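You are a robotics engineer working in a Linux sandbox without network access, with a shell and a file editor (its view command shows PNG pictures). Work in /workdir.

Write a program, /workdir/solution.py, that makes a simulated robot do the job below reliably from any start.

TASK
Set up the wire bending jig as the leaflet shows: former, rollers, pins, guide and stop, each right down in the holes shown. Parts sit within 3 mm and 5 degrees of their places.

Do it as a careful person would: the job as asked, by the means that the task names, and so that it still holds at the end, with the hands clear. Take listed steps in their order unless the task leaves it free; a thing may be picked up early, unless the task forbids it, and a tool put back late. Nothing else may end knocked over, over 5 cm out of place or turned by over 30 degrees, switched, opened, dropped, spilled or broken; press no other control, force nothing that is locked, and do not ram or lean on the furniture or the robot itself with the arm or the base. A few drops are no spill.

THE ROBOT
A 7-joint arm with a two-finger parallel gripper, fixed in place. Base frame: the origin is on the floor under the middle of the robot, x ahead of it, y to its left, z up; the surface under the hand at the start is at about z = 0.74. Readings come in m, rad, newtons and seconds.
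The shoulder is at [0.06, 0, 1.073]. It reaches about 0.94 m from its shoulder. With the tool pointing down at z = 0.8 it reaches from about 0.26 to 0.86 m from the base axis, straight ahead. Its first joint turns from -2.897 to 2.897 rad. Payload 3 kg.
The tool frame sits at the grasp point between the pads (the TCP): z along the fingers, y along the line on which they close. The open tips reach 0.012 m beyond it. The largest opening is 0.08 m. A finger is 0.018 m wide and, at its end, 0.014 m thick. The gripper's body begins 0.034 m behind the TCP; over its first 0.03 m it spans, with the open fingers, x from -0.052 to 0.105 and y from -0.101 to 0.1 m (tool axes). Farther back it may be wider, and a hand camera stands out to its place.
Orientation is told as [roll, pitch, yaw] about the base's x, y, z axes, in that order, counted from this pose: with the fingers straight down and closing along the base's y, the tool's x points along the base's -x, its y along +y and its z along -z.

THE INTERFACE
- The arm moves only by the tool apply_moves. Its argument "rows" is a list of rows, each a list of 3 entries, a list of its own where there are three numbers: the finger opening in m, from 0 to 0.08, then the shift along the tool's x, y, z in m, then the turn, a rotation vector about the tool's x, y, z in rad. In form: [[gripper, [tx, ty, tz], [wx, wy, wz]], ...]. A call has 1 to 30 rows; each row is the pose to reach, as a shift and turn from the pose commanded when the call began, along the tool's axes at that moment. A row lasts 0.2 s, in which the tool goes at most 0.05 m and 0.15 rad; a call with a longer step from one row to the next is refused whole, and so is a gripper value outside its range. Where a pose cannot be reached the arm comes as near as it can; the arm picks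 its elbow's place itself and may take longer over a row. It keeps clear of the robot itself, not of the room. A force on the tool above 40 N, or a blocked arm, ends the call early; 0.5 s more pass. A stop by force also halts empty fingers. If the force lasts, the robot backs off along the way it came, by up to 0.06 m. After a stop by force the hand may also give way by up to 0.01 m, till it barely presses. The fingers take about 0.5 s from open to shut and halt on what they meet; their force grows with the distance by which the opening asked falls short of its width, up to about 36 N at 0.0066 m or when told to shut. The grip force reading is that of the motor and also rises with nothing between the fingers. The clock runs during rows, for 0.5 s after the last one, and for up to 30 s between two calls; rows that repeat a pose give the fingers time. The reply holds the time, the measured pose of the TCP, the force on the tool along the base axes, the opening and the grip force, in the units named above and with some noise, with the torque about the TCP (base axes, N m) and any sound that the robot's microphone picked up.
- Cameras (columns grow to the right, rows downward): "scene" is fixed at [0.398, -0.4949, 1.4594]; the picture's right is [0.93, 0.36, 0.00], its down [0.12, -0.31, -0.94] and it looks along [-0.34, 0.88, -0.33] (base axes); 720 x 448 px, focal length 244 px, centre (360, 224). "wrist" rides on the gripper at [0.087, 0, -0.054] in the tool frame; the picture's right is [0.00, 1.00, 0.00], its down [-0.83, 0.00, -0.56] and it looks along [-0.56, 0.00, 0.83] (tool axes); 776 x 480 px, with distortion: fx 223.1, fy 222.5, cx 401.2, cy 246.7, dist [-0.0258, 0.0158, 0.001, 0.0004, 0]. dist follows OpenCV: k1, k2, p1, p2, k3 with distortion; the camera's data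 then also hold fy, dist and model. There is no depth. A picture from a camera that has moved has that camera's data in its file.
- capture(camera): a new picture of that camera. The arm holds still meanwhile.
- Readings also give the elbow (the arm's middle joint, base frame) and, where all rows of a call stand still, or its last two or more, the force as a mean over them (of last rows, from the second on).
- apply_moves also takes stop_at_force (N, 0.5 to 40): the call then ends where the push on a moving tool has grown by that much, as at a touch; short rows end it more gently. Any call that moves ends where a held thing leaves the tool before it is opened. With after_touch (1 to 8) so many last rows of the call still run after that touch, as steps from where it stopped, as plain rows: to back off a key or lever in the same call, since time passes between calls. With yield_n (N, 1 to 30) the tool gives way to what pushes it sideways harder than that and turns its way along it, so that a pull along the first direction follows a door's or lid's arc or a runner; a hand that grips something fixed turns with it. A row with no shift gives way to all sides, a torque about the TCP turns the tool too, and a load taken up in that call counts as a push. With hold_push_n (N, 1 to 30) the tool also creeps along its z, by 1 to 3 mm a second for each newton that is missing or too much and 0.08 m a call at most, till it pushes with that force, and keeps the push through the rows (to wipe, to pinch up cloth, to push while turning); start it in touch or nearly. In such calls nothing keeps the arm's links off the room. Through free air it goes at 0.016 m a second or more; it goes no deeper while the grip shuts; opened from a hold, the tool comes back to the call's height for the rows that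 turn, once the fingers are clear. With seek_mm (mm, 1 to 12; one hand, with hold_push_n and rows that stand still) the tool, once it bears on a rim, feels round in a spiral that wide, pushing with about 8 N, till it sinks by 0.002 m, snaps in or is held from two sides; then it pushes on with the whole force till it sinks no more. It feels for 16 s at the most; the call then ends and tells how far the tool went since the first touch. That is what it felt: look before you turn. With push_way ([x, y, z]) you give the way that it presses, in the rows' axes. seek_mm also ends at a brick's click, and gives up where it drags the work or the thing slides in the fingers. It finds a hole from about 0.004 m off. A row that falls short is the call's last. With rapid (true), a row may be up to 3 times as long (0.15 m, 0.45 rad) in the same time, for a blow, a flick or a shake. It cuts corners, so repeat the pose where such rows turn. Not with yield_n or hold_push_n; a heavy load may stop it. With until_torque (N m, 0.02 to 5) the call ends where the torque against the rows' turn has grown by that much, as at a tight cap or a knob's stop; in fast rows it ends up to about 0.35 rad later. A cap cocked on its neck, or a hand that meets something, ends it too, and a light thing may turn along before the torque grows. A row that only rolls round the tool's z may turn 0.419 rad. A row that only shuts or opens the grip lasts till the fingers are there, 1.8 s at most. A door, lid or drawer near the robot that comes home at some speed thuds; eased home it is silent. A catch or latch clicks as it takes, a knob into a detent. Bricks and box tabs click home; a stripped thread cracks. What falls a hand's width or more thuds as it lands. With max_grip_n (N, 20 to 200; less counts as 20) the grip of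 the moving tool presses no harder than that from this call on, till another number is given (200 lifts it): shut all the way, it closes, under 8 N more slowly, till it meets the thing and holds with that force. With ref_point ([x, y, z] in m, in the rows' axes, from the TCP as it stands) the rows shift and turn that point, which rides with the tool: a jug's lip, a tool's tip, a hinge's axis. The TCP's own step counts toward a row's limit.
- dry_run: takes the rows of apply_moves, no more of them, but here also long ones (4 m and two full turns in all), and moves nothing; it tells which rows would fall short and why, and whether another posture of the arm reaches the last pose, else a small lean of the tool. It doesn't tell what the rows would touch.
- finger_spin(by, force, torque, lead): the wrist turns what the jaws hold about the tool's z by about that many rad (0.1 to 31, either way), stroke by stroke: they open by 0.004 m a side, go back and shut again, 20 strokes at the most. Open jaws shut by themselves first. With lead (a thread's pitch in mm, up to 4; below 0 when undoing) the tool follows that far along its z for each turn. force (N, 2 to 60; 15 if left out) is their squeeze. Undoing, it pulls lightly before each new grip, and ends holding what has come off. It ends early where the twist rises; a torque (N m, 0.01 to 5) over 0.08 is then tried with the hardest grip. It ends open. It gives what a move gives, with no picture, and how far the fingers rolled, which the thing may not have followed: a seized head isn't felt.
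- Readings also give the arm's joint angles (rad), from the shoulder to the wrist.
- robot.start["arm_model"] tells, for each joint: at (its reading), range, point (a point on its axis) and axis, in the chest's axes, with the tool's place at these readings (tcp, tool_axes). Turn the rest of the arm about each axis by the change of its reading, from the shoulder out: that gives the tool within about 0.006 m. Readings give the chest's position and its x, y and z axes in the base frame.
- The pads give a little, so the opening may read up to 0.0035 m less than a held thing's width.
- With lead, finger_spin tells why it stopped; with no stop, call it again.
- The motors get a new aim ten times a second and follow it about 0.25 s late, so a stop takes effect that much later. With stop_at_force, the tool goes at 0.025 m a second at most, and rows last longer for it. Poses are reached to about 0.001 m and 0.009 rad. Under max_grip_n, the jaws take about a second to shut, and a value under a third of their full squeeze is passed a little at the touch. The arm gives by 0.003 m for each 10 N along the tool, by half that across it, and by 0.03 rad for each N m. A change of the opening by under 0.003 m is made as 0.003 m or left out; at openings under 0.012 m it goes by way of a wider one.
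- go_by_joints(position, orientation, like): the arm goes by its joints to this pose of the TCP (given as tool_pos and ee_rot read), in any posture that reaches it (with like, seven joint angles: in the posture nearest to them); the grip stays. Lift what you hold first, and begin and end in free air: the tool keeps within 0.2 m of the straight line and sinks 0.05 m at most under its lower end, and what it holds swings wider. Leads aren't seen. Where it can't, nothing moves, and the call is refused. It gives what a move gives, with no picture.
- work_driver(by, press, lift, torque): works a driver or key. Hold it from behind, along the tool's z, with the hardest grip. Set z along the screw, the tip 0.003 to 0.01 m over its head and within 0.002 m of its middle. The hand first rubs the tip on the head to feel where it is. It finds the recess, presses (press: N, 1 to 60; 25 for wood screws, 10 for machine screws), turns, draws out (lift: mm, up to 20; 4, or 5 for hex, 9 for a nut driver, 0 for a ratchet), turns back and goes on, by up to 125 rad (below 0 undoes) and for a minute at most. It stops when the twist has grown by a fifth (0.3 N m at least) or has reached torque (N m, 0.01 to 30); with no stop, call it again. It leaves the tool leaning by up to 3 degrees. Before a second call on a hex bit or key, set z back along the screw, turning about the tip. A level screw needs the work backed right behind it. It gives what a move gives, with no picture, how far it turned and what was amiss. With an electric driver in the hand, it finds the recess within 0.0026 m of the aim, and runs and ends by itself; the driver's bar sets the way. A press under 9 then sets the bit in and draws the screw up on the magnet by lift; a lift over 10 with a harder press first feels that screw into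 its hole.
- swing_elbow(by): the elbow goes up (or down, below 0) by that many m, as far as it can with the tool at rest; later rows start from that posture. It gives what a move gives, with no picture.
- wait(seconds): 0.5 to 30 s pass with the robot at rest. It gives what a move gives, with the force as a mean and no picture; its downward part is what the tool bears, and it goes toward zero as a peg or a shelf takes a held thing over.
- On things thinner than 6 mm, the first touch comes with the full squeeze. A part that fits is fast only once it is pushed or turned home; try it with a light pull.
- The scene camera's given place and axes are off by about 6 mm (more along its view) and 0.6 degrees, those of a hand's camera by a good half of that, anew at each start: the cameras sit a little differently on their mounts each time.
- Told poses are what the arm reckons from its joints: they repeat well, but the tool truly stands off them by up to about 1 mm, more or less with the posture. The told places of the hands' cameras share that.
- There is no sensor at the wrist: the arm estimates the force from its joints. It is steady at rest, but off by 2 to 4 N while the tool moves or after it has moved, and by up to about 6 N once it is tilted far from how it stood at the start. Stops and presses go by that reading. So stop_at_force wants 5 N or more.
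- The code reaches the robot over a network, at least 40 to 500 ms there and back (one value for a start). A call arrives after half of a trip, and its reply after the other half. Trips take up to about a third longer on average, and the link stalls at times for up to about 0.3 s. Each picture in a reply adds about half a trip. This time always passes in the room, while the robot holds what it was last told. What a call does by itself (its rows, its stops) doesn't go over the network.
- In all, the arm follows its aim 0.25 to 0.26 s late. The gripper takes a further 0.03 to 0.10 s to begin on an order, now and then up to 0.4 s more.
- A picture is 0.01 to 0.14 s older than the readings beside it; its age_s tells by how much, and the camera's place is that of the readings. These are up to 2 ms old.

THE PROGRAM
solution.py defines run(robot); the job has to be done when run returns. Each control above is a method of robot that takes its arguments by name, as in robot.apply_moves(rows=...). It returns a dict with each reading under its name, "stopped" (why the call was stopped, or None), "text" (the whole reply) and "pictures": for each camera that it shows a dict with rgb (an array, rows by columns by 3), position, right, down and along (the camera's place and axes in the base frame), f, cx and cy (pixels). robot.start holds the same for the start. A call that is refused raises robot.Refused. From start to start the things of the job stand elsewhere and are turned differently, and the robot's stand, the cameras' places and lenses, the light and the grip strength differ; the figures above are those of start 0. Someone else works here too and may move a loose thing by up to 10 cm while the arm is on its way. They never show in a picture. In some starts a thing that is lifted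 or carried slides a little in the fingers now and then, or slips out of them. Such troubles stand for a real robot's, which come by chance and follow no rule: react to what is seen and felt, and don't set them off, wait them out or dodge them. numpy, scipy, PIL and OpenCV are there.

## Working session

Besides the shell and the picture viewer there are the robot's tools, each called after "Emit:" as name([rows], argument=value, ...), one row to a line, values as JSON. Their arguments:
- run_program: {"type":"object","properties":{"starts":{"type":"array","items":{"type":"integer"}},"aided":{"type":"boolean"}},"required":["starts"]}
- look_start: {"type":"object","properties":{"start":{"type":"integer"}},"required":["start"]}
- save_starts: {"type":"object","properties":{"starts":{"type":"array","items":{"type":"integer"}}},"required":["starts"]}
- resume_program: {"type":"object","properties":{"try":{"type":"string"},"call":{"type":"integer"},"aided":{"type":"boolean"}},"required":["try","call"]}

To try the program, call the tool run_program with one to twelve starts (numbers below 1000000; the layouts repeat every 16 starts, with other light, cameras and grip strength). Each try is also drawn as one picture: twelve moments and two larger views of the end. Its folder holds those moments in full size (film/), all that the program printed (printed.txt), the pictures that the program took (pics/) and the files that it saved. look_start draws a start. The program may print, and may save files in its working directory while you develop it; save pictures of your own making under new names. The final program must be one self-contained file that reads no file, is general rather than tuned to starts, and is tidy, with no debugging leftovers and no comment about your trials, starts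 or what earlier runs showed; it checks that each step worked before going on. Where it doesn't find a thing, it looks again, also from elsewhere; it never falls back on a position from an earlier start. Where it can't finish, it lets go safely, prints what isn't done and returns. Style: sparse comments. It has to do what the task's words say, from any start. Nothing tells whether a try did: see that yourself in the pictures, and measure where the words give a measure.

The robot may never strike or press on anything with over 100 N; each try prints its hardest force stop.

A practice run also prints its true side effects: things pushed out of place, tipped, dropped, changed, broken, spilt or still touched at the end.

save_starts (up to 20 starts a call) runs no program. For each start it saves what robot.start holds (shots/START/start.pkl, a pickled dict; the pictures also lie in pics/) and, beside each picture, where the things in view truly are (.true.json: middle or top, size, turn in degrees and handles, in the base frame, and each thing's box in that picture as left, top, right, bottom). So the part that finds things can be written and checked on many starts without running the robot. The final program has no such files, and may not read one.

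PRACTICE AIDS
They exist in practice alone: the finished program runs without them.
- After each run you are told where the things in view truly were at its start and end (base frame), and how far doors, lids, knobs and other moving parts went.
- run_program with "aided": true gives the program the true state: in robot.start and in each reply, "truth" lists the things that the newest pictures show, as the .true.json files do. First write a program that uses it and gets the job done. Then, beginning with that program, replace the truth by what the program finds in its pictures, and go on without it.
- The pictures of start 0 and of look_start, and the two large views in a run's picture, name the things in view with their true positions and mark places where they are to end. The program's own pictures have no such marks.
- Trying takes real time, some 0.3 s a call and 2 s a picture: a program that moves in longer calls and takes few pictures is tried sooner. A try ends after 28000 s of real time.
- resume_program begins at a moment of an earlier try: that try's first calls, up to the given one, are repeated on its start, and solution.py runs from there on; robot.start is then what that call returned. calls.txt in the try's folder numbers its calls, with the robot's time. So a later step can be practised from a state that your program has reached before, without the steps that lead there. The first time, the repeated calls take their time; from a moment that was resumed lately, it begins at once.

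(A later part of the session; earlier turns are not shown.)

```bash
cd /workdir && cat dev/src/60_arm.py dev/src/70_plan.py
```

```text
# ---------------------------------------------------------------- the arm

WIDEST = 0.08
FELL_SHORT = "the arm fell short"
JOINT_SPARE = np.array([0.1] * 6 + [0.4])
STRAIGHT_ELBOW = 0.5
FOREARM = ([box_mm([-52, -58, -30], [52, 125, 30], 8, pose(rot_y(k * math.pi / 3))) for k in range(3)]
           + [box_mm([-57, -33, -380], [57, 33, 0], 8, pose(rot_z(k * math.pi / 3))) for k in range(3)]
           + [box_mm([-45, 0, -200], [45, 120, 0], 8)])


class Chain:
    """The arm's kinematics, for many postures at once."""

    def __init__(self, start):
        model = start["arm_model"]
        chest = pose(np.array(start["chest axes"], float).T, start["chest position"])
        self.at, self.points = np.array(model["at"], float), moved(chest, model["point"])
        self.axes = unit(np.array(model["axis"], float) @ chest[:3, :3].T)
        self.low, self.high = np.array(model["range"], float).T
        self.tool = chest @ pose(Rotation.from_matrix(np.array(model["tool_axes"]).T).as_matrix(), model["tcp"])

    def forward(self, joints):
        """The tool's poses and each joint's point and axis."""
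        T = np.tile(np.eye(4), (len(joints), 1, 1))
        points, axes = [], []
        for point, axis, angles in zip(self.points, self.axes, (joints - self.at).T):
            points.append(T[:, :3, :3] @ point + T[:, :3, 3])
            axes.append(T[:, :3, :3] @ axis)
            step = np.tile(np.eye(4), (len(joints), 1, 1))
            step[:, :3, :3] = rot(angles[:, None] * axis)
            step[:, :3, 3] = point - step[:, :3, :3] @ point
            T = T @ step
        return T @ self.tool, np.stack(points, 1), np.stack(axes, 1)

    def solve(self, targets, seed=None, rounds=40):
        """Postures with the elbow up that reach the poses, and whether they do."""
        targets = np.reshape(targets, (-1, 4, 4))
        joints = np.zeros((len(targets), 7)) + ([0, 0.5, 0, 1.8, 0, 0.85, 0] if seed is None else seed)
        if seed is None:
            joints[:, 0] = np.arctan2(targets[:, 1, 3], targets[:, 0, 3])
            rest = Rotation.from_matrix(self.forward(joints)[0][:, :3, :3].transpose(0, 2, 1) @ targets[:, :3, :3])
            middle = (self.low[6] + self.high[6]) / 2
            twist = 2 * np.arctan2(*rest.as_quat()[:, 2:].T)
            joints[:, 6] = (twist - middle + math.pi) % (2 * math.pi) - math.pi + middle
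        low, high = self.low + JOINT_SPARE, self.high - JOINT_SPARE
        low[3] = STRAIGHT_ELBOW
        for _ in range(rounds):
            joints = np.clip(joints, low, high)
            tools, points, axes = self.forward(joints)
            miss = np.hstack([targets[:, :3, 3] - tools[:, :3, 3],
                              0.3 * rotvec(targets[:, :3, :3] @ tools[:, :3, :3].transpose(0, 2, 1))])
            reached = np.linalg.norm(miss, axis=1) < 0.5 * MM
            if reached.all():
                break
            pull = np.concatenate([np.cross(axes, tools[:, None, :3, 3] - points), 0.3 * axes], -1)
            drift = (pull @ miss[..., None])[..., 0]
            pull *= ~((joints <= low) & (drift < 0) | (joints >= high) & (drift > 0))[..., None]
            damping = (2e-5 + 0.3 * (miss ** 2).sum(1))[:, None, None] * np.eye(6)
            joints = joints + (pull @ np.linalg.solve(pull.transpose(0, 2, 1) @ pull + damping, miss[..., None]))[..., 0]
        return np.clip(joints, low, high), reached & (np.abs(joints[:, 2]) < 1.5)

    def wrists(self, joints):
        """Frames at the sixth joint, with z along the forearm and y along that joint's axis."""
        _, points, axes = self.forward(joints)
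        frames = np.tile(np.eye(4), (len(joints), 1, 1))
        frames[:, :3] = np.stack([np.cross(axes[:, 5], axes[:, 4]), axes[:, 5], axes[:, 4], points[:, 5]], -1)
        return frames


def tool_of(reading):
    return pose(Rotation.from_euler("xyz", reading["ee_rot"]).as_matrix() @ TOOL_DOWN, reading["tool_pos"])


def line(A, B, step=30 * MM, turn=0.11):
    """The poses after A on the straight way to B."""
    distance, angle = apart(A, B)
    count = max(1, math.ceil(max(distance / step, angle / turn)))
    return [between(A, B, k / count) for k in range(1, count + 1)]


def thinned(start, poses, step):
    """Leaves out the poses that rows of that length can skip."""
    kept = [start]
    for here, after in zip(poses, poses[1:]):
        if np.greater(apart(kept[-1], after), (step, 0.13)).any():
            kept.append(here)
    return kept[1:] + poses[-1:]


class Arm:
    """Moves the arm and keeps track of the pose that it was last told."""

    def __init__(self, robot):
        self.robot, self.chain = robot, Chain(robot.start)
        self.reading = robot.start
        self.aim, self.opening = self.tool, float(np.clip(self.width, 0, WIDEST))
        self.mount = Mount(inverse(self.tool) @ camera_frame(robot.start["pictures"]["wrist"]))

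    @property
    def tool(self):
        return tool_of(self.reading)

    @property
    def width(self):
        return self.reading["grip_width"]

    @property
    def joints(self):
        return np.array(self.reading["joint angles"], float)

    def rows(self, poses):
        steps = [inverse(self.aim) @ T for T in poses]
        return [[self.opening, step[:3, 3].tolist(), rotvec(step[:3, :3]).tolist()] for step in steps]

    def follow(self, poses, opening=None, **options):
        """Goes through the poses and comes to rest. Gives the reason if the arm stopped on the way, else None."""
        if opening is not None:
            self.opening = float(min(opening, WIDEST))
        for first in range(0, len(poses), 29):
            batch = list(poses[first:first + 29])
            self.reading = self.robot.apply_moves(rows=self.rows(batch + batch[-1:]), **options)
            self.aim = batch[-1]
            if not self.reading["stopped"] and self.lags(2.5 * MM, 0.02):
                dbg('   lag', apart(self.aim, self.tool), self.joints, self.reading['text'][:200].replace('\n', ' '))  #D
                self.reading = self.robot.wait(seconds=1.0)
            reason = self.reading["stopped"] or (FELL_SHORT if self.lags(6 * MM, 0.06) else None)
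            if reason or self.lags(2.5 * MM, 0.02):
                dbg('   off', apart(self.aim, self.tool), reason and reason[:40])  #D
                self.aim = self.tool
            if reason:
                return reason
        return None

    def lags(self, distance, angle):
        return np.greater(apart(self.aim, self.tool), (distance, angle)).any()

    def go(self, T, step=30 * MM, **options):
        return self.follow(line(self.aim, T, step), **options)

    def shift(self, by, step=10 * MM, **options):
        return self.go(shifted(self.aim, by), step, **options)

    def trim(self, T):
        """Makes up for what the tool lags behind its aim, so that it stands at T."""
        tool = self.tool
        lag = rot(0.5 * rotvec(self.aim[:3, :3] @ tool[:3, :3].T))
        return self.go(pose(lag @ T[:3, :3], T[:3, 3] + self.aim[:3, 3] - tool[:3, 3]), 5 * MM)

    def grip(self, opening):
        return self.follow([self.aim] * 3, opening)

    def raise_elbow(self):
        """The elbow drifts sideways as the tool moves, and the plans count on its being up."""
        if abs(self.joints[2]) > 0.35:
            self.reading = self.robot.swing_elbow(by=0.3)

    def look(self):
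        return View(self.robot.capture(camera="wrist")["pictures"]["wrist"], self.mount, self.width)


# ---------------------------------------------------------------- planning grips and ways

BACK_OFF = 40 * MM
PAD_MIDDLE = 3 * MM
PICK_PLAY = 12 * MM
RELEASE_PLAY = 8 * MM
REGRIP_COST = 1.2

# Where the pads take a part (mm): x, height, the height they must stay above, the axis they shut along, width.
# Those with no such floor are for a part that lies with its pegs up.
Handle = collections.namedtuple("Handle", "x height floor axis width cost")
BLOCK_HANDLES = [Handle(0, 18, 0, "y", 19.2, 0), Handle(0, 18, 0, "x", 43.4, 0.05), Handle(0, 25, 0, "x", 43.4, 0.2),
                 Handle(12.5, 18, 0, "y", 19.2, 0.4), Handle(-12.5, 18, 0, "y", 19.2, 0.4),
                 Handle(0, 10, None, "x", 43.4, 0.3), Handle(0, 10, None, "y", 19.2, 0.3),
                 Handle(12.5, 7.7, -14, "z", 42.3, 1), Handle(-12.5, 7.7, -14, "z", 42.3, 1)]
HANDLES = {FORMER: [Handle(0, 24, 12.6, "round", 21.6, 0), Handle(5, 8, 0, "y", 64.6, 0.5),
                    Handle(-4.3, 8, 0, "x", 52.3, 0.8), Handle(5, 5, None, "y", 64.6, 0.5),
                    Handle(-4.3, 5, None, "x", 52.3, 0.8)],
           ROLLER: [Handle(0, 10, 0, "round", 30.6, 0), Handle(0, 25, 14.4, "round", 15.7, 0.1),
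                    Handle(0, 7, None, "round", 30.6, 0.3), Handle(0, 10.4, -14, "z", 47.7, 1)],
           PIN: [Handle(0, 17, 0, "round", 14.6, 0), Handle(0, 25, 0, "round", 14.6, 0.1),
                 Handle(0, 10, None, "round", 14.6, 0.3), Handle(0, 10.4, -14, "z", 47.8, 1)],
           GUIDE: BLOCK_HANDLES, STOP: BLOCK_HANDLES}
SEAT = box_mm([-300, -300, -200], [300, 300, -0.5], 0)

# How a part may be left on the bench when it cannot go into holes at once, the best first: degrees about its x and y.
BLOCK_RESTS = [(0, 0), (90, 0), (0, 90), (70, 0), (110, 0), (0, 105)]
RESTS = {FORMER: [(0, 0), (25, 0), (-25, 0), (55, 0), (-55, 0), (0, -45), (0, 90), (90, 0), (-90, 0), (0, -90)],
         ROLLER: [(0, 0), (0, 90), (0, 110)], PIN: [(0, 0), (0, 90), (0, 65), (0, 115)],
         GUIDE: BLOCK_RESTS, STOP: BLOCK_RESTS}


def backed(tools, distance):
    return tools @ pose(None, [0, 0, -distance])


def hand_boxes(opening):
    return finger_boxes(min(opening, WIDEST)) + HAND_BODY


def handle_turns(kind, handle):
    """The turns that bring the y axis onto the lines along which the fingers may shut."""
    if handle.axis == "z":
        return [rot_z(math.pi / 2) @ rot_x(sign * math.pi / 2) for sign in (1, -1)]
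    angles = {"round": range(0, 360, 15), "y": (0, 180), "x": (90, 270)}[handle.axis]
    return [rot_z(math.radians(angle)) for angle in (angles if kind.symmetry == "none" else angles[:1])]


@functools.lru_cache(None)
def grips_of(kind):
    """Poses of the tool in the part's frame, their handles and their costs."""
    frames, handles, costs = [], [], []
    for handle in HANDLES[kind]:
        some = []
        pitches = range(100, 261, 10) if handle.floor is None else range(-90, 91, 5)
        for turn, pitch in itertools.product(handle_turns(kind, handle), np.radians(pitches)):
            side = math.sin(pitch)
            corner = 9 * (abs(math.cos(pitch)) + abs(side))
            height = handle.height if handle.floor is None else max(handle.height, handle.floor + 2.5 + corner)
            middle = pose(turn, [handle.x * MM, 0, height * MM])
            for overhang, extra in ((corner, 0), (7.5, 0.15), (5, 0.35))[:3 if abs(side) > 0.3 else 1]:
                pads = pose(rot_y(pitch) @ TOOL_DOWN, [np.sign(side) * (corner - overhang) * MM, 0, 0])
                some.append((middle @ backed(pads, PAD_MIDDLE), handle.cost + extra))
        room = slack([frame for frame, _ in some], hand_boxes((handle.width + 10) * MM), kind.boxes)
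        for frame, cost in itertools.compress(some, room > 0):
            frames.append(frame)
            handles.append(handle)
            costs.append(cost)
    return np.array(frames), handles, np.array(costs)


def squared(hold, handle):
    """The part's pose in the tool after the shutting fingers have turned and centred it."""
    if handle.axis is None:
        return hold
    closing = hold[1, :3]
    normal = unit(closing * [1, 1, 0]) if handle.axis == "round" else np.eye(3)["xyz".index(handle.axis)]
    turn = hold[:3, :3] @ turn_onto(normal * np.sign(normal @ closing), closing)
    pads = moved(inverse(hold), PAD_MIDDLE * UP)
    middle = pads - normal * (normal @ (pads - np.array([handle.x, 0, handle.height]) * MM))
    return pose(turn, moved(hold, middle) * [1, 0, 1] - turn @ middle)


def twisted(kind, T, pick, twist):
    """The pick with the tool turned by twist, or None if the fingers would not then shut well on the part."""
    tool, handle = pick.tool @ pose(twist), pick.handle
    x, y, z = moved(inverse(tool) @ T, kind.skin).T
    y = y[(np.abs(x) < 10 * MM) & (z < 13 * MM)]
    if not len(y) or np.ptp(y) > min((handle.width + 20) * MM, WIDEST - PICK_PLAY):
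        return None
    tool = tool @ pose(None, [0, (y.min() + y.max()) / 2, 0])
    hold = squared(inverse(tool) @ T, handle)
    askew = apart(hold, inverse(tool) @ T)[1]
    pads = moved(inverse(hold), PAD_MIDDLE * UP) / MM
    cost = handle.cost + 4 * askew ** 2 + 0.006 * ((abs(pads[0]) - abs(handle.x)) ** 2 + pads[1] ** 2)
    return Pick(cost, tool, 2 * round((np.ptp(y) + PICK_PLAY) / 2, 3), hold, handle) if askew < 0.5 else None


def viewpoint(camera, target, distance, yaw, pitch, up):
    """The tool's pose that puts the target that far from the camera, up rad above the picture's middle."""
    turn = rot_z(yaw) @ rot_y(pitch) @ TOOL_DOWN
    return pose(turn, target - turn @ (camera[:3, 3] + distance * rot_y(up) @ camera[:3, 2]))


def lean_cost(ups):
    """ups are the upward direction in the axes of each tool pose."""
    lean, slope = np.arccos(np.clip(-ups[..., 2], -1, 1)), np.abs(ups[..., 1])
    return np.where((lean < 1.4) & (slope < 0.55), 0.5 * lean ** 2 + 0.1 * lean + 2 * slope, np.inf)


# A way to take a part, and one to leave it: its pose then, and whether that is in holes.
Pick = collections.namedtuple("Pick", "cost tool opening hold handle")
Transfer = collections.namedtuple("Transfer", "cost pick goal seats")


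class Planner:
    def __init__(self, chain, scene, others, chance):
        self.chain, self.scene, self.others, self.chance = chain, scene, others, chance
        self.obstacles = ([scene.bench, scene.wall] + scene.blockers + scene.trays + scene.things
                          + [box for part in others for box in part.boxes])

    def postures(self, tools, seed=None, overlap=0.0):
        """The postures for the poses and what they cost: infinite where out of reach or not clear."""
        joints, reached = self.chain.solve(tools, seed)
        room = slack(self.chain.wrists(joints), FOREARM, self.obstacles)
        cost = (0.8 * ramp(joints[:, 3], 0.95, 0.5) + 0.3 * np.abs(joints[:, 2]) + 0.3 * (1 - room / AMPLE) ** 2
                + 0.03 * np.abs(joints[:, 6]))
        return joints, np.where(reached & (room >= -overlap), cost, np.inf)

    def rate(self, tools, openings, overlap=0.0):
        """What it costs to come to these poses and to leave them along the fingers."""
        cost = lean_cost(tools[:, 2])
        for opening in np.unique(openings):
            k = np.flatnonzero((openings == opening) & np.isfinite(cost))
            for distance, weight in ((0, 0.3), (BACK_OFF / 2, 0.3), (BACK_OFF, 0.1)):
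                room = slack(backed(tools[k], distance), hand_boxes(opening), self.obstacles)
                cost[k] += np.where(room >= -overlap, weight * (1 - room / AMPLE) ** 2, np.inf)
                k = k[room >= -overlap]
        k = np.flatnonzero(np.isfinite(cost))
        if len(k):
            joints, posture = self.postures(tools[k], overlap=overlap)
            cost[k] += posture
            for near in (backed(tools[k], BACK_OFF), pose(None, BACK_OFF * UP) @ tools[k]):
                cost[k[~self.chain.solve(near, joints, 12)[1]]] = np.inf
        return cost

    def cheapest(self, kind, places, picks, seats, extra=0.0, limit=np.inf):
        """The best transfer by one of the picks to one of the places, if there is one that costs less than limit."""
        if not (len(places) and picks):
            return None
        goals = np.array([kind.alike(place) for place in places]).reshape(-1, 4, 4)
        frames, costs = np.array([inverse(pick.hold) for pick in picks]), np.array([pick.cost + extra for pick in picks])
        openings = np.array([pick.handle.width * MM + RELEASE_PLAY for pick in picks])
        bounds = lean_cost(goals[:, 2, :3] @ frames[:, :3, :3]).T + costs
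        order, best = np.argsort(bounds, axis=None)[:np.isfinite(bounds).sum()], None
        for first in range(0, len(order), 400):
            goal, grip = np.unravel_index(order[first:first + 400], bounds.shape)
            if bounds[goal[0], grip[0]] >= limit:
                break
            rated = self.rate(goals[goal] @ frames[grip], openings[grip]) + costs[grip]
            k = rated.argmin()
            if rated[k] < limit:
                limit, best = rated[k], Transfer(rated[k], picks[grip[k]], goals[goal[k]], seats)
        return best

    def vacant(self, kind, goals, spare):
        boxes = [box for part in self.others for box in part.boxes] + self.scene.things + self.scene.leaflets
        return np.array(goals)[slack(goals, kind.boxes, boxes) > spare]

    def spare_holes(self, kind):
        """Free seats along the plate's rim, where a part can be stood up and taken anew."""
        goals = []
        for hole, turn in itertools.product(HOLES, range(0, 360, 360 if kind.symmetry == "round" else 90)):
            T = pose(rot_z(math.radians(turn)), hole) @ pose(None, -kind.pegs[0])
            pegs = moved(T, kind.pegs)
            on_plate = (np.abs(pegs[:, :2]) < [4.5 * PITCH, 2.5 * PITCH]).all()
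            if on_plate and (np.abs(T[:2, 3]) > [3.2 * PITCH, 1.2 * PITCH]).any():
                goals.append(self.scene.plate @ T)
        return self.vacant(kind, goals, 3 * MM)

    def spare_bench(self, kind, rest):
        """Poses on the open bench with the part tilted as rest."""
        grid = self.scene.grid
        free = self.scene.bare.copy()
        for part in self.others:
            free &= np.linalg.norm(grid - part.centre, axis=-1) > part.kind.radius
        room = np.minimum(ndimage.distance_transform_edt(np.pad(free, 1))[1:-1, 1:-1] * CELL, 0.11)
        worth = room - 0.2 * np.abs(np.hypot(grid[..., 0], grid[..., 1]) - 0.55)
        worth -= 0.05 * np.linalg.norm(grid - self.scene.plate[:3, 3] - [0, 0.15, 0], axis=-1)
        goals = []
        for _ in range(3):
            spot = grid.reshape(-1, 3)[worth.argmax()]
            worth[np.linalg.norm(grid - spot, axis=-1) < 0.1] = -1
            for turn in range(0, 360, 360 if kind.symmetry == "round" and rest[2, 2] > 0.99 else 30):
                R = rot_z(math.radians(turn)) @ rest
                place = spot - R @ kind.middle
                goals.append(pose(R, [*place[:2], self.scene.level - (kind.corners @ R.T)[:, 2].min()]))
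        return self.vacant(kind, goals, 0.9 * AMPLE)

    def picks(self, kind, T):
        """The grips that lie square on the part and can be reached."""
        frames, handles, costs = grips_of(kind)
        widths = np.array([handle.width for handle in handles]) * MM
        if kind.symmetry == "round":
            T = pose(rot_z(math.atan2(T[1, 2], T[0, 2])) @ rot_y(tilt_of(T)), T[:3, 3])
        poses = np.array(kind.alike(T))
        rated = np.full((len(poses), len(frames)), np.inf)
        openings = np.zeros_like(rated)
        for play, extra in ((PICK_PLAY, 0), (7 * MM, 0.6)):
            which, grip = np.nonzero(np.isinf(rated))
            openings[which, grip] = widths[grip] + play
            rated[which, grip] = self.rate(poses[which] @ frames[grip], openings[which, grip]) + costs[grip] + extra
        return [Pick(rated[which, k], poses[which] @ frames[k], openings[which, k], inverse(frames[k]), handles[k])
                for k, which in enumerate(rated.argmin(0)) if np.isfinite(rated[which, k])]

    def ranked(self, kind, T, picks, overlap=0.0):
        """Those picks that can be reached without touching the part at T, the cheapest first."""
        rated = self.rate(np.reshape([pick.tool for pick in picks], (-1, 4, 4)),
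                          np.array([pick.opening for pick in picks]), overlap) + [pick.cost for pick in picks]
        for k in np.argsort(rated)[:np.isfinite(rated).sum()]:
            if slack(inverse(T) @ picks[k].tool, hand_boxes(picks[k].opening), kind.boxes)[0] > 0:
                yield picks[k]._replace(cost=rated[k])

    def askew_picks(self, kind, T):
        """For a part in a tight place: grips that are twisted at random, and bred for the room that they leave."""
        pool = [Pick(cost, alike @ frame, 0, inverse(frame), handle)
                for alike in kind.alike(T) for frame, handle, cost in zip(*grips_of(kind))]
        for spread, overlap in ((0.25, 30 * MM), (0.15, 15 * MM), (0.08, 6 * MM), (0.04, 0)):
            twists = rot(self.chance.normal(0, spread, (2500, 3)))
            brood = [twisted(kind, T, pool[self.chance.integers(len(pool))], twist) for twist in twists]
            seatable = (pick for pick in self.ranked(kind, T, [pick for pick in brood if pick], overlap)
                        if slack(inverse(pick.hold), hand_boxes(pick.handle.width * MM + RELEASE_PLAY),
                                 kind.boxes + [SEAT])[0] > 0)
            pool = list(itertools.islice(seatable, 40))
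            if not pool:
                break
        return pool

    def pinches(self, kind, T):
        """For a part that no handle can be got at: any two opposite spots, to lift it out to the open bench."""
        points, found = moved(T, kind.skin), []
        angles = self.chance.uniform([-0.4, -1.2, -math.pi], [0.4, 1.2, math.pi], (20000, 3))
        turns = Rotation.from_euler("xyz", angles).as_matrix() @ TOOL_DOWN
        for turn, spot in zip(turns, self.chance.choice(points, len(turns))):
            local = (points - spot) @ turn
            local = local[(np.abs(local[:, ::2]) < 10 * MM).all(1)]
            sides = np.array([local[:, 1].min(), local[:, 1].max()])
            touches = np.array([local[np.abs(local[:, 1] - side) < MM, ::2].mean(0) for side in sides])
            width = 2 * round(np.ptp(sides) / 2, 3)
            holds = np.abs(touches).max() < 6.5 * MM and np.linalg.norm(touches[0] - touches[1]) < 0.35 * width
            if holds and 11 * MM < width <= WIDEST - RELEASE_PLAY:
                tool = pose(turn, spot + turn @ [0, sides.mean(), -PAD_MIDDLE])
                hold = inverse(tool) @ T
                lever = np.linalg.norm(moved(hold, kind.middle)[::2])
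                found.append(Pick(30 * lever, tool, width + RELEASE_PLAY, hold, Handle(0, 0, 0, None, width / MM, 0)))
        return list(itertools.islice(self.ranked(kind, T, found), 40))

    def stages(self, kind, seat, lying):
        """Where a part may be left, the best first: further grips, whether in holes, and the places."""
        if seat is not None:
            yield 0, True, self.vacant(kind, [seat], -3 * MM)
            yield 1, True, self.spare_holes(kind)
        for k, rest in enumerate(RESTS[kind]):
            yield 3.5 + 0.3 * k if k else 1.7, False, self.spare_bench(kind, rot(np.radians([*rest, 0])))
        yield 7, False, self.spare_bench(kind, lying[:3, :3])

    def regrips_from(self, kind, T, stages):
        """The grips still needed by way of the first of these stages that can be reached from T."""
        if not stages:
            return 0
        picks = self.picks(kind, T)
        return next((1 + regrips for regrips, places in stages if self.cheapest(kind, places, picks, True)), np.inf)

    def transfer(self, kind, picks, seat, regrip_cost=REGRIP_COST):
        """The best way to the seat, or to a place from which the part can be brought nearer to it; else None."""
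        best, least, better = None, np.inf, []
        for regrips, seats, places in self.stages(kind, seat, picks[0].tool @ picks[0].hold) if picks else []:
            if regrips * regrip_cost + min(pick.cost for pick in picks) >= least:
                break
            left = places
            for _ in range(6):
                way = self.cheapest(kind, left, picks, seats, regrips * regrip_cost, least)
                detour = max(self.regrips_from(kind, way.goal, better) - regrips, 0) * regrip_cost if way else 0
                if way and way.cost + detour < least:
                    best, least = way, way.cost + detour
                if not detour:
                    break
                left = [place for place in left if max(apart(kind.nearest_alike(place, way.goal), way.goal)) > MM]
            better.append((regrips, places))
        return best

    def viewpoints(self, point, camera, joints, count=3):
        """Clear poses from which the camera sees that point near by and from different sides."""
        radial = math.atan2(point[1], point[0]) + self.chance.uniform(-0.17, 0.17)
        tools = np.array([viewpoint(camera, point, distance, radial + yaw, pitch, 0.15) for distance in (0.15, 0.2, 0.26)
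                          for yaw in np.radians(np.arange(-120, 121, 20)) for pitch in (0.25, 0, -0.3, -0.6)])
        tools = tools[slack(tools, hand_boxes(WIDEST), self.obstacles) >= AMPLE]
        postures, cost = self.postures(tools)
        cost += lean_cost(tools[:, 2])
        eyes = (tools @ camera)[:, :3, 3]
        around = point + 12 * MM * np.vstack([np.eye(3), -np.eye(3)])
        hiding = [box for box in self.obstacles if not box.holds(point, 2 * MM)]
        seen = np.array([1 - np.any([box.cuts(eye, around) for box in hiding], 0).mean() for eye in eyes])
        worth = (seen + 0.1) / np.linalg.norm(eyes - point, axis=1) ** 1.5 / (1 + cost)
        ways, chosen = unit(eyes - point), []
        novelty = np.full(len(tools), 0.6)
        for _ in range(min(count, np.count_nonzero(worth))):
            chosen.append((worth * novelty).argmax())
            novelty = np.minimum(novelty, np.linalg.norm(ways - ways[chosen[-1]], axis=1))
        return tools[list(min(itertools.permutations(chosen),
                              key=lambda order: np.abs(np.diff([joints, *postures[list(order)]], axis=0)).sum()))]

    def route(self, start, joints, goal, boxes):
        """A clear way from start to goal, if need be through an easy pose over one of them; else None."""
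        way = self.leg(start, joints, goal, boxes)
        for rise, end in itertools.product((0.18, 0.3), (start, goal)) if way is None else []:
            turn = rot_z(math.atan2(end[1, 3], end[0, 3]))
            easy = pose(turn @ TOOL_DOWN, turn @ [0.58, 0, self.scene.level + rise])
            there = self.leg(start, joints, easy, boxes)
            onward = there and self.leg(easy, self.chain.solve(easy)[0][0], goal, boxes)
            if onward:
                return there + onward
        return way

    def leg(self, start, joints, goal, boxes):
        """Poses from start to goal along which the boxes on the tool, and the forearm, keep clear."""
        ends = np.array([joints, self.chain.solve(goal, rounds=80)[0][0]])
        need = min(0.7 * AMPLE, *slack([start, goal], boxes, self.obstacles)) - 0.5 * MM
        a, b = start[:3, 3], goal[:3, 3]
        ways = [([a, b], 0)]
        for rise, retreat in itertools.product((0, 0.04, 0.09, 0.16, 0.24), (0, 0.06, 0.14, 0.24)):
            height = max(a[2], b[2]) + rise
            vias = [np.array([*(end[:2] - unit(end[:2]) * min(retreat, max(np.linalg.norm(end[:2]) - 0.45, 0))), height])
                    for end in (a, b)]
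            ways.append(([a, *vias, b], 1))
        best, most = None, -np.inf
        for corners, turning in sorted(ways, key=lambda way: np.linalg.norm(np.diff(way[0], axis=0), axis=1).sum()):
            places, shares_turned = [a], [0.0]
            for k, (here, there) in enumerate(zip(corners, corners[1:])):
                turns = np.abs(ends[1] - ends[0]).max() + apart(start, goal)[1] if k == turning else 0
                steps = math.ceil(max(np.linalg.norm(there - here) / (15 * MM), turns / 0.09, 1))
                places += list(np.linspace(here, there, steps + 1)[1:])
                shares_turned += list(np.linspace(k > turning, k >= turning, steps + 1)[1:])
            share = np.array(shares_turned)[:, None]
            seeds = ends[0] + share * (ends[1] - ends[0])
            tools = self.chain.forward(seeds)[0]
            errors = [rotvec(T[:3, :3] @ tool[:3, :3].T) for T, tool in ((start, tools[0]), (goal, tools[-1]))]
            tools[:, :3, :3] = rot((1 - share) * errors[0] + share * errors[1]) @ tools[:, :3, :3]
            tools[:, :3, 3] = places
            room = slack(tools, boxes, self.obstacles).min()
            if room > most and np.isfinite(self.postures(tools[2:], seeds[2:])[1]).all():
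                best, most = list(tools[1:]), room
                if room >= need:
                    break
        return best if most >= min(need, 0) else None
```

```bash
cd /workdir && cat dev/src/80_job.py; cat dev/rp.py; cat dev/build.sh; cat dev/debug.py
```

```text
# ---------------------------------------------------------------- the job

SLOTS = [(kind, place) for kind in KINDS for place in kind.places]
CRUISE = 1.0
FINGERTIPS = 12 * MM
TOUCH = 8
PUSH = 12
TRIES = 10
SURE_FIT = 0.75
PLATE_VIEWS = [(1.5, 0.25), (0.5, -0.3), (-0.5, -0.3), (-1.5, 0.25)]
SURVEYS = [[(0.42, -0.1), (0.42, 0.2), (0.42, 0.45), (0.42, 0.7),
            (0.68, 0.72), (0.68, 0.55), (0.68, 0.35), (0.68, 0.15), (0.68, -0.1)],
           [(0.55, -0.3), (0.36, -0.3), (0.46, 0.05), (0.4, 0.32), (0.34, 0.58), (0.55, 0.6), (0.55, 0.3), (0.58, 0.05)]]


def sits(kind, seat, views, blockers):
    """Whether the views show such a part right down in that seat."""
    prior = trust(kind, seat, np.eye(3), seat[:3, 3], (0.15, 0.15, 5), (0.005, 0.005, 0.01))
    T, agree = refine(kind, seat, views, blockers, (5, 3, 3), prior)
    fit = match(kind, T, views, blockers)
    aside, proud = np.linalg.norm(T[:2, 3] - seat[:2, 3]), T[2, 3] - seat[2, 3]
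    dbg('sits', kind.name, 'agree %.2f fit %.2f' % (agree, fit), (T[:3, 3] - seat[:3, 3]) * 1000, 'tilt %.1f' % np.degrees(tilt_of(T)))  #D
    snap('sits', kind, T, views)  #D
    return aside < 1.8 * MM and -4 * MM < proud < 1.8 * MM and agree > 0.3 and fit > 0.6


def fit_in_hand(kind, hold, view, downs):
    """The part's pose in the tool, and its fit. downs are the ways, in the tool's axes, along which it may have slid.

    One outline cannot tell depth or pitch, so these are kept as they were."""
    T, pads = view.tool @ hold, moved(view.tool, PAD_MIDDLE * UP)
    downs = np.array(downs) * [1, 0, 1] @ view.tool[:3, :3].T
    prior = trust(kind, T, T[:3, :3], pads, (0.1, 0.1, 0.1), (0.002, 0.002, 0.02 if kind is FORMER else 0.002), 1.5 * MM * downs)
    rated = []
    for sag in (0, 3, 6, 9, 12):
        seen, agree = refine(kind, shifted(T, sag * MM * downs.mean(0)), [view], [], (5, 3, 3), prior)
        fit = match(kind, seen, [view], [])
        rated.append((agree + 2 * fit - 25 * apart(seen, T)[0], seen, fit))
    _, seen, fit = max(rated, key=lambda entry: entry[0])
    dbg('  hand', 'score %.2f fit %.2f' % (_, fit), (seen[:3, 3] - T[:3, 3]) @ view.tool[:3, :3] * 1000, rotvec(T[:3, :3].T @ seen[:3, :3]), 'width %.1f' % (view.opening * 1000))  #D
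    snap('hand', kind, seen, [view])  #D
    return inverse(view.tool) @ seen, fit


class Job:
    def __init__(self, robot):
        self.arm = Arm(robot)
        self.chance = np.random.default_rng(0)
        self.plate = self.scene = None
        self.parts = []
        self.seated = [None] * len(SLOTS)
        self.carried = self.grip = None
        self.failed_picks = []
        self.surveyed = self.inspected = False

    @property
    def loose(self):
        return [part for part in self.parts if part not in self.seated]

    def seat(self, slot):
        return self.plate @ SLOTS[slot][1]

    def planner(self, without=None):
        return Planner(self.arm.chain, self.scene, [part for part in self.parts if part is not without], self.chance)

    def blockers(self, without):
        return self.scene.blockers + [box for part in self.parts if part is not without for box in part.boxes]

    # ---- going places

    def go(self, goal, roughly=False, **options):
        reason = self.arm.go(goal, **options)
        if reason and not (roughly and reason == FELL_SHORT):
            raise Retry(reason)

    def travel(self, goal):
        """Goes round all that is known to stand in the way."""
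        arm, boxes = self.arm, hand_boxes(self.arm.width)
        if self.carried:
            boxes = boxes + [Box(self.grip.hold @ box.frame, box.half, 8 * MM) for box in self.carried.kind.boxes]
        for _ in range(3):
            arm.raise_elbow()
            way = self.planner(self.carried).route(arm.aim, arm.joints, goal, boxes)
            if way is None:
                dbg('no way', goal[:3, 3], goal[:3, 2], arm.joints)  #D
                if arm.aim[2, 3] < CRUISE:
                    arm.shift(30 * MM * UP, stop_at_force=PUSH)
                raise Retry("there is no clear way")
            way = thinned(arm.aim, way, (20 if self.carried else 35) * MM)
            for stretch in np.array_split(way, math.ceil(len(way) / 16)):
                reason = arm.follow(stretch)
                if reason:
                    break
                arm.raise_elbow()
            if reason != FELL_SHORT:
                break
        if reason:
            raise Retry(reason)

    def cruise(self, x, y):
        """Goes to a spot high over the bench, with the hand down and open."""
        arm, goal = self.arm, pose(TOOL_DOWN, [*unit(np.array([x, y])) * np.clip(math.hypot(x, y), 0.45, 0.78), CRUISE])
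        below = CRUISE - arm.aim[2, 3]
        if below > 10 * MM and self.scene:
            self.travel(goal)
        elif below > 10 * MM:
            self.go(shifted(arm.aim, below * UP), roughly=True)
        self.go(goal, roughly=True, step=45 * MM, opening=WIDEST)
        arm.raise_elbow()

    # ---- looking

    def meet_plate(self):
        """Finds the plate, and learns the camera's true place and colours from it."""
        arm = self.arm
        plate = find_plate(arm.look())
        for y in (-0.1, 0.25, -0.45, 0.55):
            if plate is None:
                self.cruise(0.5, y)
                plate = find_plate(arm.look())
        if plate is None:
            raise Retry("the plate is not to be seen")
        self.cruise(*plate[:2, 3])
        views, guesses = [], []
        for yaw, pitch in PLATE_VIEWS:
            self.go(viewpoint(arm.mount.told, plate[:3, 3], 0.21, yaw, pitch, 0.35), step=40 * MM)
            views.append(arm.look())
            guess = find_plate(views[-1])
            plate = plate if guess is None else guess
            guesses.append(plate)
        dbg('found', plate[:3, 3] * 1000, [(T[:2, 3] * 1000).round().tolist() for T in guesses])  #D
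        plate = calibrate(views, guesses, arm.mount, plate[2, 3], 50 * MM)
        learn_colours(views, plate, arm.mount)
        dbg('plate', plate[:3, 3] * 1000, arm.mount.error * 1000)  #D
        self.plate = calibrate(views, [plate] * len(views), arm.mount, self.feel_height(plate), 0.05 * MM)
        dbg('plate', self.plate[:3, 3] * 1000, arm.mount.error * 1000)  #D

    def feel_height(self, plate):
        """The height of the plate's top, by a light touch of the fingertips."""
        spot = pose(TOOL_DOWN, moved(plate, [PITCH / 2, PITCH / 2, FINGERTIPS]))
        self.go(shifted(spot, 50 * MM * UP), opening=0.015)
        self.go(shifted(spot, 10 * MM * UP), step=10 * MM)
        touched = self.arm.shift(-20 * MM * UP, 1.2 * MM, stop_at_force=TOUCH)
        height = self.arm.tool[2, 3] - FINGERTIPS
        self.go(shifted(spot, 60 * MM * UP))
        if not touched or abs(height - plate[2, 3]) > 7 * MM:
            raise Retry("the plate is not where it was seen")
        return height

    def lacks(self, kind):
        return sum(part.kind is kind for part in self.parts) < len(kind.places)

    def is_new(self, found):
        return self.lacks(found.kind) and all(np.linalg.norm(part.centre - found.centre) > 12 * MM for part in self.parts)

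    def survey(self):
        """Maps the bench and finds the parts that are not yet seated, from more places if some are missing."""
        views = []
        for spots in SURVEYS:
            for x, y in spots:
                self.cruise(x, self.plate[1, 3] + y)
                views.append(self.arm.look())
            self.scene, self.parts = Scene(self.plate, views), [part for part in self.seated if part]
            kinds = [kind for kind in KINDS if self.lacks(kind)]
            found = find_parts(self.scene, views, kinds) if kinds else []
            for part, fit in found:
                if fit > SURE_FIT and self.is_new(part):
                    self.parts.append(part)
            self.scene.find_things(self.parts)
            for part, _ in found:
                if self.is_new(part) and self.confirms(part):
                    self.parts.append(part)
                    self.scene.find_things(self.parts)
            dbg('survey', [(p.kind.name, p.centre.round(3).tolist(), round(np.degrees(tilt_of(p.T)))) for p in self.loose])  #D
            DEBUG.get('hook', lambda *a: None)(self, found)  #D
            if len(self.parts) == len(SLOTS):
                break
        self.surveyed = True

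    def confirms(self, part):
        """Whether a doubtful sighting turns out to be that part when seen from near by."""
        try:
            self.measure(part, 0.7)
        except Retry:
            return False
        return self.is_new(part)

    def look_round(self, point):
        views = []
        for tool in self.planner().viewpoints(point, self.arm.mount.told, self.arm.joints):
            self.travel(tool)
            if self.arm.opening < WIDEST:
                self.arm.grip(WIDEST)
            views.append(self.arm.look())
        if len(views) < 2:
            raise Retry("there is no room to look from")
        return views

    def measure(self, part, least_fit):
        views = self.look_round(part.centre)
        T, fit = locate(part.kind, part.centre, views, self.blockers(part), self.scene, [part.T])
        dbg('examine', part.kind.name, 'fit %.2f' % fit, T is not None and (T[:3, 3] * 1000, 'tilt %.1f' % np.degrees(tilt_of(T))))  #D
        T is None or snap('examine', part.kind, T, views)  #D
        if fit < least_fit:
            raise Retry(f"the {part.kind.name} is not where it was")
        part.T = T
        return views

    def examine(self, part):
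        """Measures the part from near by, and makes sure that its neighbours are still where they were."""
        views = self.measure(part, 0.6)
        for other in self.loose:
            foreseen, found, _ = np.sum([overlap(other.kind, other.T, view, self.blockers(other)) for view in views], 0)
            if foreseen > 300 and found < 0.4 * foreseen:
                dbg('other', other.kind.name, foreseen, found)  #D
                snap('other', other.kind, other.T, views)  #D
                raise Retry(f"a {other.kind.name} is not where it was")
        self.book(part, views)

    def book(self, part, views):
        """Notes the part as seated if it is seen to sit in a free place of its kind."""
        for slot, (kind, _) in enumerate(SLOTS):
            near = kind is part.kind and not self.seated[slot] and apart(part.T, self.seat(slot))[0] < 7 * MM
            if near and sits(kind, self.seat(slot), views, self.blockers(part)):
                part.T, self.seated[slot] = self.seat(slot), part

    def look_in_hand(self):
        kind, view = self.carried.kind, self.arm.look()
        hold, fit = fit_in_hand(kind, self.grip.hold, view, [-self.grip.tool[2, :3], -view.tool[2, :3]])
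        if fit < 0.45:
            raise Retry(f"the {kind.name} is not in the fingers as it should be")
        self.grip = self.grip._replace(hold=hold, tool=view.tool)
        return view

    def inspect(self):
        """Looks the seated parts over, and counts as loose any that is not right down in its place."""
        views = [view for along in (-50, 60) for view in self.look_round(moved(self.plate, np.array([along, 0, 15]) * MM))]
        for slot, part in enumerate(self.seated):
            if part and not sits(part.kind, self.seat(slot), views, self.blockers(part)):
                self.seated[slot] = None
        self.inspected = True

    # ---- handling

    def take(self, part, pick):
        arm, kind = self.arm, part.kind
        arm.grip(pick.opening)
        self.failed_picks.append(pick.tool)
        self.inspected = False
        self.travel(backed(pick.tool, BACK_OFF))
        view, way_out = arm.look(), arm.aim
        prior = trust(kind, part.T, np.eye(3), part.centre, (0.25, 0.25, 0.1), (0.003, 0.003, 0.005))
        T, agree = refine(kind, part.T, [view], self.blockers(part), (4, 3, 3), prior)
        fit = match(kind, T, [view], self.blockers(part))
        dbg('last look', 'agree %.2f fit %.2f' % (agree, fit), (T[:3, 3] - part.T[:3, 3]) * 1000)  #D
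        snap('last', kind, T, [view])  #D
        if fit < 0.5 or apart(T, part.T)[0] > 3 * MM:
            raise Retry(f"the {kind.name} is not where it was")
        tool = shifted(pick.tool, moved(T, kind.middle) - part.centre)
        reason = arm.go(tool, 4 * MM, stop_at_force=TOUCH) or arm.trim(tool)
        hold = squared(inverse(arm.tool) @ T, pick.handle)
        reason = reason or arm.grip(0)
        dbg('closed', reason, 'width %.1f/%.1f' % (arm.width * 1000, pick.handle.width), arm.reading['grasp_force'], arm.reading['ft_force'], (arm.tool[:3, 3] - tool[:3, 3]) * 1000)  #D
        if reason or abs(arm.width / MM - pick.handle.width + 0.5) > (3 if pick.handle.axis else 10):
            arm.grip(pick.opening)
            arm.go(way_out, 8 * MM)
            raise Retry(reason or f"the fingers did not shut well on the {kind.name}")
        self.failed_picks.pop()
        self.carried, self.grip = part, pick._replace(cost=0.0, hold=hold)
        self.go(shifted(arm.aim, BACK_OFF * UP), step=5 * MM)
        self.look_in_hand()

    def insert(self, goal):
        """Lowers the pegs into their holes, feeling for them if need be. False if the part slid too far on the way."""
        arm, kind, planned = self.arm, self.carried.kind, goal @ inverse(self.grip.hold)
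        self.travel(shifted(planned, (PEG_LENGTH + 45 * MM) * UP))
        self.go(shifted(planned, (PEG_LENGTH + 16 * MM) * UP), step=6 * MM)
        view = self.look_in_hand()
        goal = kind.nearest_alike(goal, planned @ self.grip.hold)
        told = view.frame
        align(view, self.plate)
        tool = told @ inverse(view.frame) @ goal @ inverse(self.grip.hold)
        if np.greater(apart(tool, planned), (3 * MM, 0.05)).any():
            self.go(shifted(arm.aim, 25 * MM * UP), step=5 * MM)
            return False
        for height in (8 * MM, 4 * MM):
            arm.trim(shifted(tool, (PEG_LENGTH + height) * UP))
            dbg('trim', (arm.tool[:3, 3] - tool[:3, 3]) * 1000, rotvec(arm.tool[:3, :3] @ tool[:3, :3].T))  #D
        reason = arm.shift(-(PEG_LENGTH + 12 * MM) * UP, 1.5 * MM, stop_at_force=PUSH)
        first = arm.tool[2, 3]
        dbg('insert', kind.name, reason and reason[:30], (arm.tool[:3, 3] - tool[:3, 3]) * 1000, arm.reading['ft_force'])  #D
        if first - tool[2, 3] > 2 * MM:
            arm.follow([arm.aim] * 4, hold_push_n=PUSH, seek_mm=4, push_way=(-UP @ arm.aim[:3, :3]).tolist())
            dbg('SEEK', (arm.tool[:3, 3] - tool[:3, 3]) * 1000, arm.reading['ft_force'], arm.reading['stopped'])  #D
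        if arm.tool[2, 3] > max(tool[2, 3] + 6 * MM, first - 4 * MM):
            self.go(shifted(arm.aim, 25 * MM * UP), roughly=True, step=5 * MM)
            self.look_in_hand()
            raise Retry(f"the {kind.name} does not go into its holes")
        return True

    def lay_down(self, goal):
        """Lowers the part till it bears. A stop well above the bench counts only if it comes again."""
        arm, tool = self.arm, goal @ inverse(self.grip.hold)
        self.travel(shifted(tool, BACK_OFF * UP))
        for force in (6, TOUCH, PUSH):
            arm.go(shifted(tool, -3 * MM * UP), 2.5 * MM, stop_at_force=force)
            dbg('laid', (self.arm.tool[:3, 3] - tool[:3, 3]) * 1000, self.arm.reading['ft_force'])  #D
            if arm.tool[2, 3] < tool[2, 3] + 4 * MM:
                break
        return True

    def release(self):
        arm = self.arm
        self.carried.T = arm.tool @ self.grip.hold
        self.carried = None
        arm.grip(arm.width + RELEASE_PLAY)
        self.go(backed(arm.aim, BACK_OFF), roughly=True, step=8 * MM)

    def deliver(self, way, seat):
        """Sets the part down as planned, or elsewhere if that no longer suits the way it lies in the fingers."""
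        kind, planner = self.carried.kind, self.planner(self.carried)
        for _ in range(3):
            goal = kind.nearest_alike(way.goal, way.goal @ inverse(way.pick.hold) @ self.grip.hold)
            tool, opening = goal @ inverse(self.grip.hold), self.arm.width + RELEASE_PLAY
            if np.isinf(planner.rate(tool[None], np.array([opening]), 2.5 * MM)[0]):
                way = planner.transfer(kind, [self.grip], seat)
                dbg('replan', way and (way.cost, way.goal[:3, 3]))  #D
                if not way:
                    break
                goal = way.goal
            if self.insert(goal) if way.seats else self.lay_down(goal):
                return self.release()
        raise Retry(f"the {kind.name} does not go into its place")

    def advance(self, slot, tries):
        """Brings a part into that place or a step nearer to it, or clears away one that lies there."""
        kind, seat = SLOTS[slot][0], self.seat(slot)
        spares = [part for part in self.loose if part.kind is kind]
        if not spares:
            raise Retry(f"no {kind.name} is to be seen")
        part = min(spares, key=lambda part: np.linalg.norm(part.centre - seat[:3, 3]))
        for other in self.loose:
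            if other is not part and slack(seat, kind.boxes, other.boxes)[0] < -3 * MM:
                part, kind, seat = other, other.kind, None
                break
        self.examine(part)
        if part in self.seated:
            return
        planner = self.planner(part)
        for source, aim in ((planner.picks, seat), *[(planner.askew_picks, seat)] * 2, (planner.pinches, None)):
            picks = [pick for pick in source(kind, part.T)
                     if all(np.greater(apart(pick.tool, tool), (5 * MM, 0.2)).any() for tool in self.failed_picks)]
            way = planner.transfer(kind, picks, aim, tries * REGRIP_COST)
            if way:
                dbg('PLAN', kind.name, source.__name__, 'cost %.2f' % way.cost, tuple(way.pick.handle), 'z', way.pick.tool[:3, 2], 'goal', way.goal[:3, 3], 'tilt %.0f' % np.degrees(tilt_of(way.goal)), way.seats, 'z', (way.goal @ inverse(way.pick.hold))[:3, 2])  #D
                self.take(part, way.pick)
                self.deliver(way, aim)
                return self.book(part, [self.arm.look()])
        self.failed_picks = []
        raise Retry(f"the {kind.name} could not be gripped where it lay")

    def empty_hand(self):
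        """Leaves a part that is still held on the open bench, or failing that on what is under it."""
        arm = self.arm
        if self.carried and arm.width < 8 * MM:
            self.carried = None
            arm.shift(30 * MM * UP)
        if self.carried:
            way = self.planner(self.carried).transfer(self.carried.kind, [self.grip], None)
            try:
                if not way:
                    raise Retry("there is no room on the bench")
                self.lay_down(way.goal)
            except Retry:
                arm.shift((self.scene.level - arm.aim[2, 3]) * UP, 2.5 * MM, stop_at_force=6)
            self.release()

    def attempt(self, step, done):
        """Takes the step till it is done, with a new look at the bench after each setback."""
        for tries in range(1, TRIES + 1):
            if done():
                break
            if self.arm.reading['t'] > DEBUG.get('limit', 2400): return  #D
            try:
                self.empty_hand()
                if self.plate is not None and not self.surveyed:
                    self.survey()
                step(tries)
            except (Retry, self.arm.robot.Refused) as trouble:
                print(f"Looking again: {str(trouble)[:70]}")
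                dbg('RETRY', trouble)  #D
                self.surveyed = False

    def work(self):
        self.attempt(lambda _: self.meet_plate(), lambda: self.plate is not None)
        for _ in range(0 if self.plate is None else 3):
            for slot in range(len(SLOTS)):
                self.attempt(functools.partial(self.advance, slot), lambda: self.seated[slot])
            self.attempt(lambda _: self.inspect(), lambda: self.inspected)

    def finish(self):
        """Leaves the hand empty and clear of everything, and tells what is not done."""
        try:
            self.empty_hand()
            self.cruise(0.45, self.arm.aim[1, 3])
        except Retry as trouble:
            print(f"Could not park the arm: {trouble}")
        missing = [kind.name for (kind, _), part in zip(SLOTS, self.seated) if not part]
        print(f"Not done: {', '.join(missing)}" if missing else "The jig is set up.")


def run(robot):
    job = Job(robot)
    DEBUG['job'] = job  #D
    try:
        job.work()
    finally:
        job.finish()
# replay helpers for a run folder
from data import *
import json,re,sol
class Run:
    def __init__(s,name):
        s.dir='runs/'+name; s.files=sorted(glob.glob(s.dir+'/pics/*_wrist.png'),key=lambda f:int(f.split('/')[-1].split('_')[0]))[1:]
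        s.times=[float(l.split()[1]) for l in open(s.dir+'/calls.txt') if 'capture' in l]
        sn=pickle.load(open(sorted(glob.glob(s.dir+'/snap_*.pkl'))[0],'rb')); m=sn['mount']
        s.mount=Mount(m['told']); s.mount.grey,s.mount.bench=m['grey'],m['bench']; s.mount.settle(m['error']); s.plate=sn['plate']
    def view(s,k,mount=None,opening=0.08):
        p=json.load(open(s.files[k][:-3]+'json')); p['rgb']=cv2.imread(s.files[k])[...,::-1]
        return View(p,mount or s.mount,opening)
    def between(s,a,b,**kw): return [s.view(k,**kw) for k,t in enumerate(s.times) if a<=t<=b]
    def snap(s,n):
        sn=pickle.load(open(glob.glob(s.dir+'/snap_%03d_*.pkl'%n)[0],'rb')); vs=[]
        for v in sn['views']:
            T=v['told']; p=dict(rgb=cv2.imdecode(v['png'],1),right=T[:3,0],down=T[:3,1],along=T[:3,2],position=T[:3,3],f=v['focal'][0],fy=v['focal'][1],cx=v['centre'][0],cy=v['centre'][1],dist=v['dist'])
            vs.append(View(p,s.mount,v['opening']))
        return [k for k in KINDS if k.name==sn['kind']][0],sn['T'],vs
#!/bin/bash
# build.sh: development build (with debug); build.sh final: the clean program; build.sh FILE...: with extra files
cd /workdir
cat dev/src/*.py dev/debug.py > dev/sol.py
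if [ "$1" = final ]; then cat dev/src/*.py | grep -v '#D$' > solution.py
else cat dev/sol.py "$@" > solution.py; fi


np.set_printoptions(precision=3, suppress=True, linewidth=200)
import time
DEBUG = {'n': 0, 'file': None, 't0': time.time()}


def dbg(*args):
    job = DEBUG.get('job')
    if job is None:
        return
    if DEBUG['file'] is None:
        DEBUG['file'] = open('debug.txt', 'w')
    print('%6.1f %4.0f %4.0f' % (job.arm.reading['t'], time.process_time(), time.time() - DEBUG['t0']), *args, file=DEBUG['file'], flush=True)


def snap(name, kind, T, views, S=3, half=64):
    if 'job' not in DEBUG:
        return
    ims = []
    for v in views:
        c = v.project(moved(T, kind.middle)); lo = np.rint(c - half).astype(int)
        im = cv2.warpAffine(v.rgb[..., ::-1], np.float32([[S, 0, -lo[0] * S], [0, S, -lo[1] * S]]), (2 * half * S, 2 * half * S), flags=cv2.INTER_CUBIC)
        im = (255 * (im / 255.) ** 0.7).astype(np.uint8)
        for piece, _, uv in outlines(kind, T, v):
            cv2.polylines(im, [np.rint((uv - lo) * S * 16).astype(np.int32)], True, (255, 255, 255) if piece.colour != 'steel' else (255, 255, 0), 1, cv2.LINE_AA, 4)
        cv2.putText(im, '%s %.0f' % (name, DEBUG['job'].arm.reading['t']), (4, 16), 0, 0.55, (0, 255, 255), 1)
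        ims.append(im)
    DEBUG['n'] += 1
    cv2.imwrite('snap_%03d_%s.jpg' % (DEBUG['n'], name), np.hstack(ims))
    import pickle
    m = views[0].mount
    pickle.dump(dict(kind=kind.name, T=T, mount=dict(told=m.told, grey=m.grey, bench=m.bench, error=m.error), plate=DEBUG['job'].plate,
                     views=[dict(png=cv2.imencode('.png', v.rgb)[1], told=v.told, opening=v.opening, focal=v.focal, centre=v.centre, dist=v.dist) for v in views]),
                open('snap_%03d_%s.pkl' % (DEBUG['n'], name), 'wb'))
```

```bash
cd /workdir && ls -t v | head; ls -t dev/*.py | head -8; cat dev/ed.py; ls runs | tail -12; ls runs/023_start13 | grep pkl | sed -n 70,130p | tr '\n' ' '
```

```text
a.png
b.png
scene3.png
scene2.png
scene1.png
scene0.png
wrist3.png
wrist2.png
wrist1.png
wrist0.png
dev/w19.py
dev/sol.py
dev/x5.py
dev/w18.py
dev/w17.py
dev/x4.py
dev/w16.py
dev/w15.py
def sub(p,*pairs):
    p='/workdir/dev/src/'+p; s=open(p).read()
    for a,b in zip(pairs[::2],pairs[1::2]):
        if isinstance(a,tuple): a=s[s.index(a[0]):s.index(a[1],s.index(a[0]))]
        assert s.count(a)==1,(p,a,s.count(a)); s=s.replace(a,b)
    open(p,'w').write(s)
022_start14
022_start2
022_start3
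022_start5
022_start6
022_start8
023_start0
023_start1
023_start10
023_start11
023_start13
023_start5
snap_070_last.pkl snap_071_hand.pkl snap_072_examine.pkl snap_073_last.pkl snap_074_examine.pkl snap_075_last.pkl snap_076_hand.pkl snap_077_examine.pkl snap_078_examine.pkl snap_079_examine.pkl snap_080_examine.pkl snap_081_examine.pkl snap_082_last.pkl snap_083_examine.pkl snap_084_examine.pkl snap_085_last.pkl snap_086_examine.pkl snap_087_examine.pkl snap_088_last.pkl snap_089_hand.pkl snap_090_examine.pkl snap_091_examine.pkl snap_092_last.pkl snap_093_examine.pkl snap_094_last.pkl snap_095_hand.pkl snap_096_examine.pkl snap_097_last.pkl snap_098_hand.pkl snap_099_hand.pkl snap_100_sits.pkl snap_101_sits.pkl snap_102_sits.pkl snap_103_sits.pkl snap_104_sits.pkl snap_105_sits.pkl snap_106_sits.pkl snap_107_examine.pkl snap_108_last.pkl snap_109_hand.pkl snap_110_examine.pkl snap_111_last.pkl snap_112_hand.pkl snap_113_examine.pkl snap_114_last.pkl snap_115_hand.pkl snap_116_examine.pkl snap_117_examine.pkl snap_118_last.pkl snap_119_hand.pkl snap_120_examine.pkl snap_121_examine.pkl snap_122_last.pkl snap_123_hand.pkl snap_124_examine.pkl snap_125_examine.pkl snap_126_last.pkl snap_127_hand.pkl snap_128_examine.pkl snap_129_last.pkl snap_130_hand.pkl 
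```

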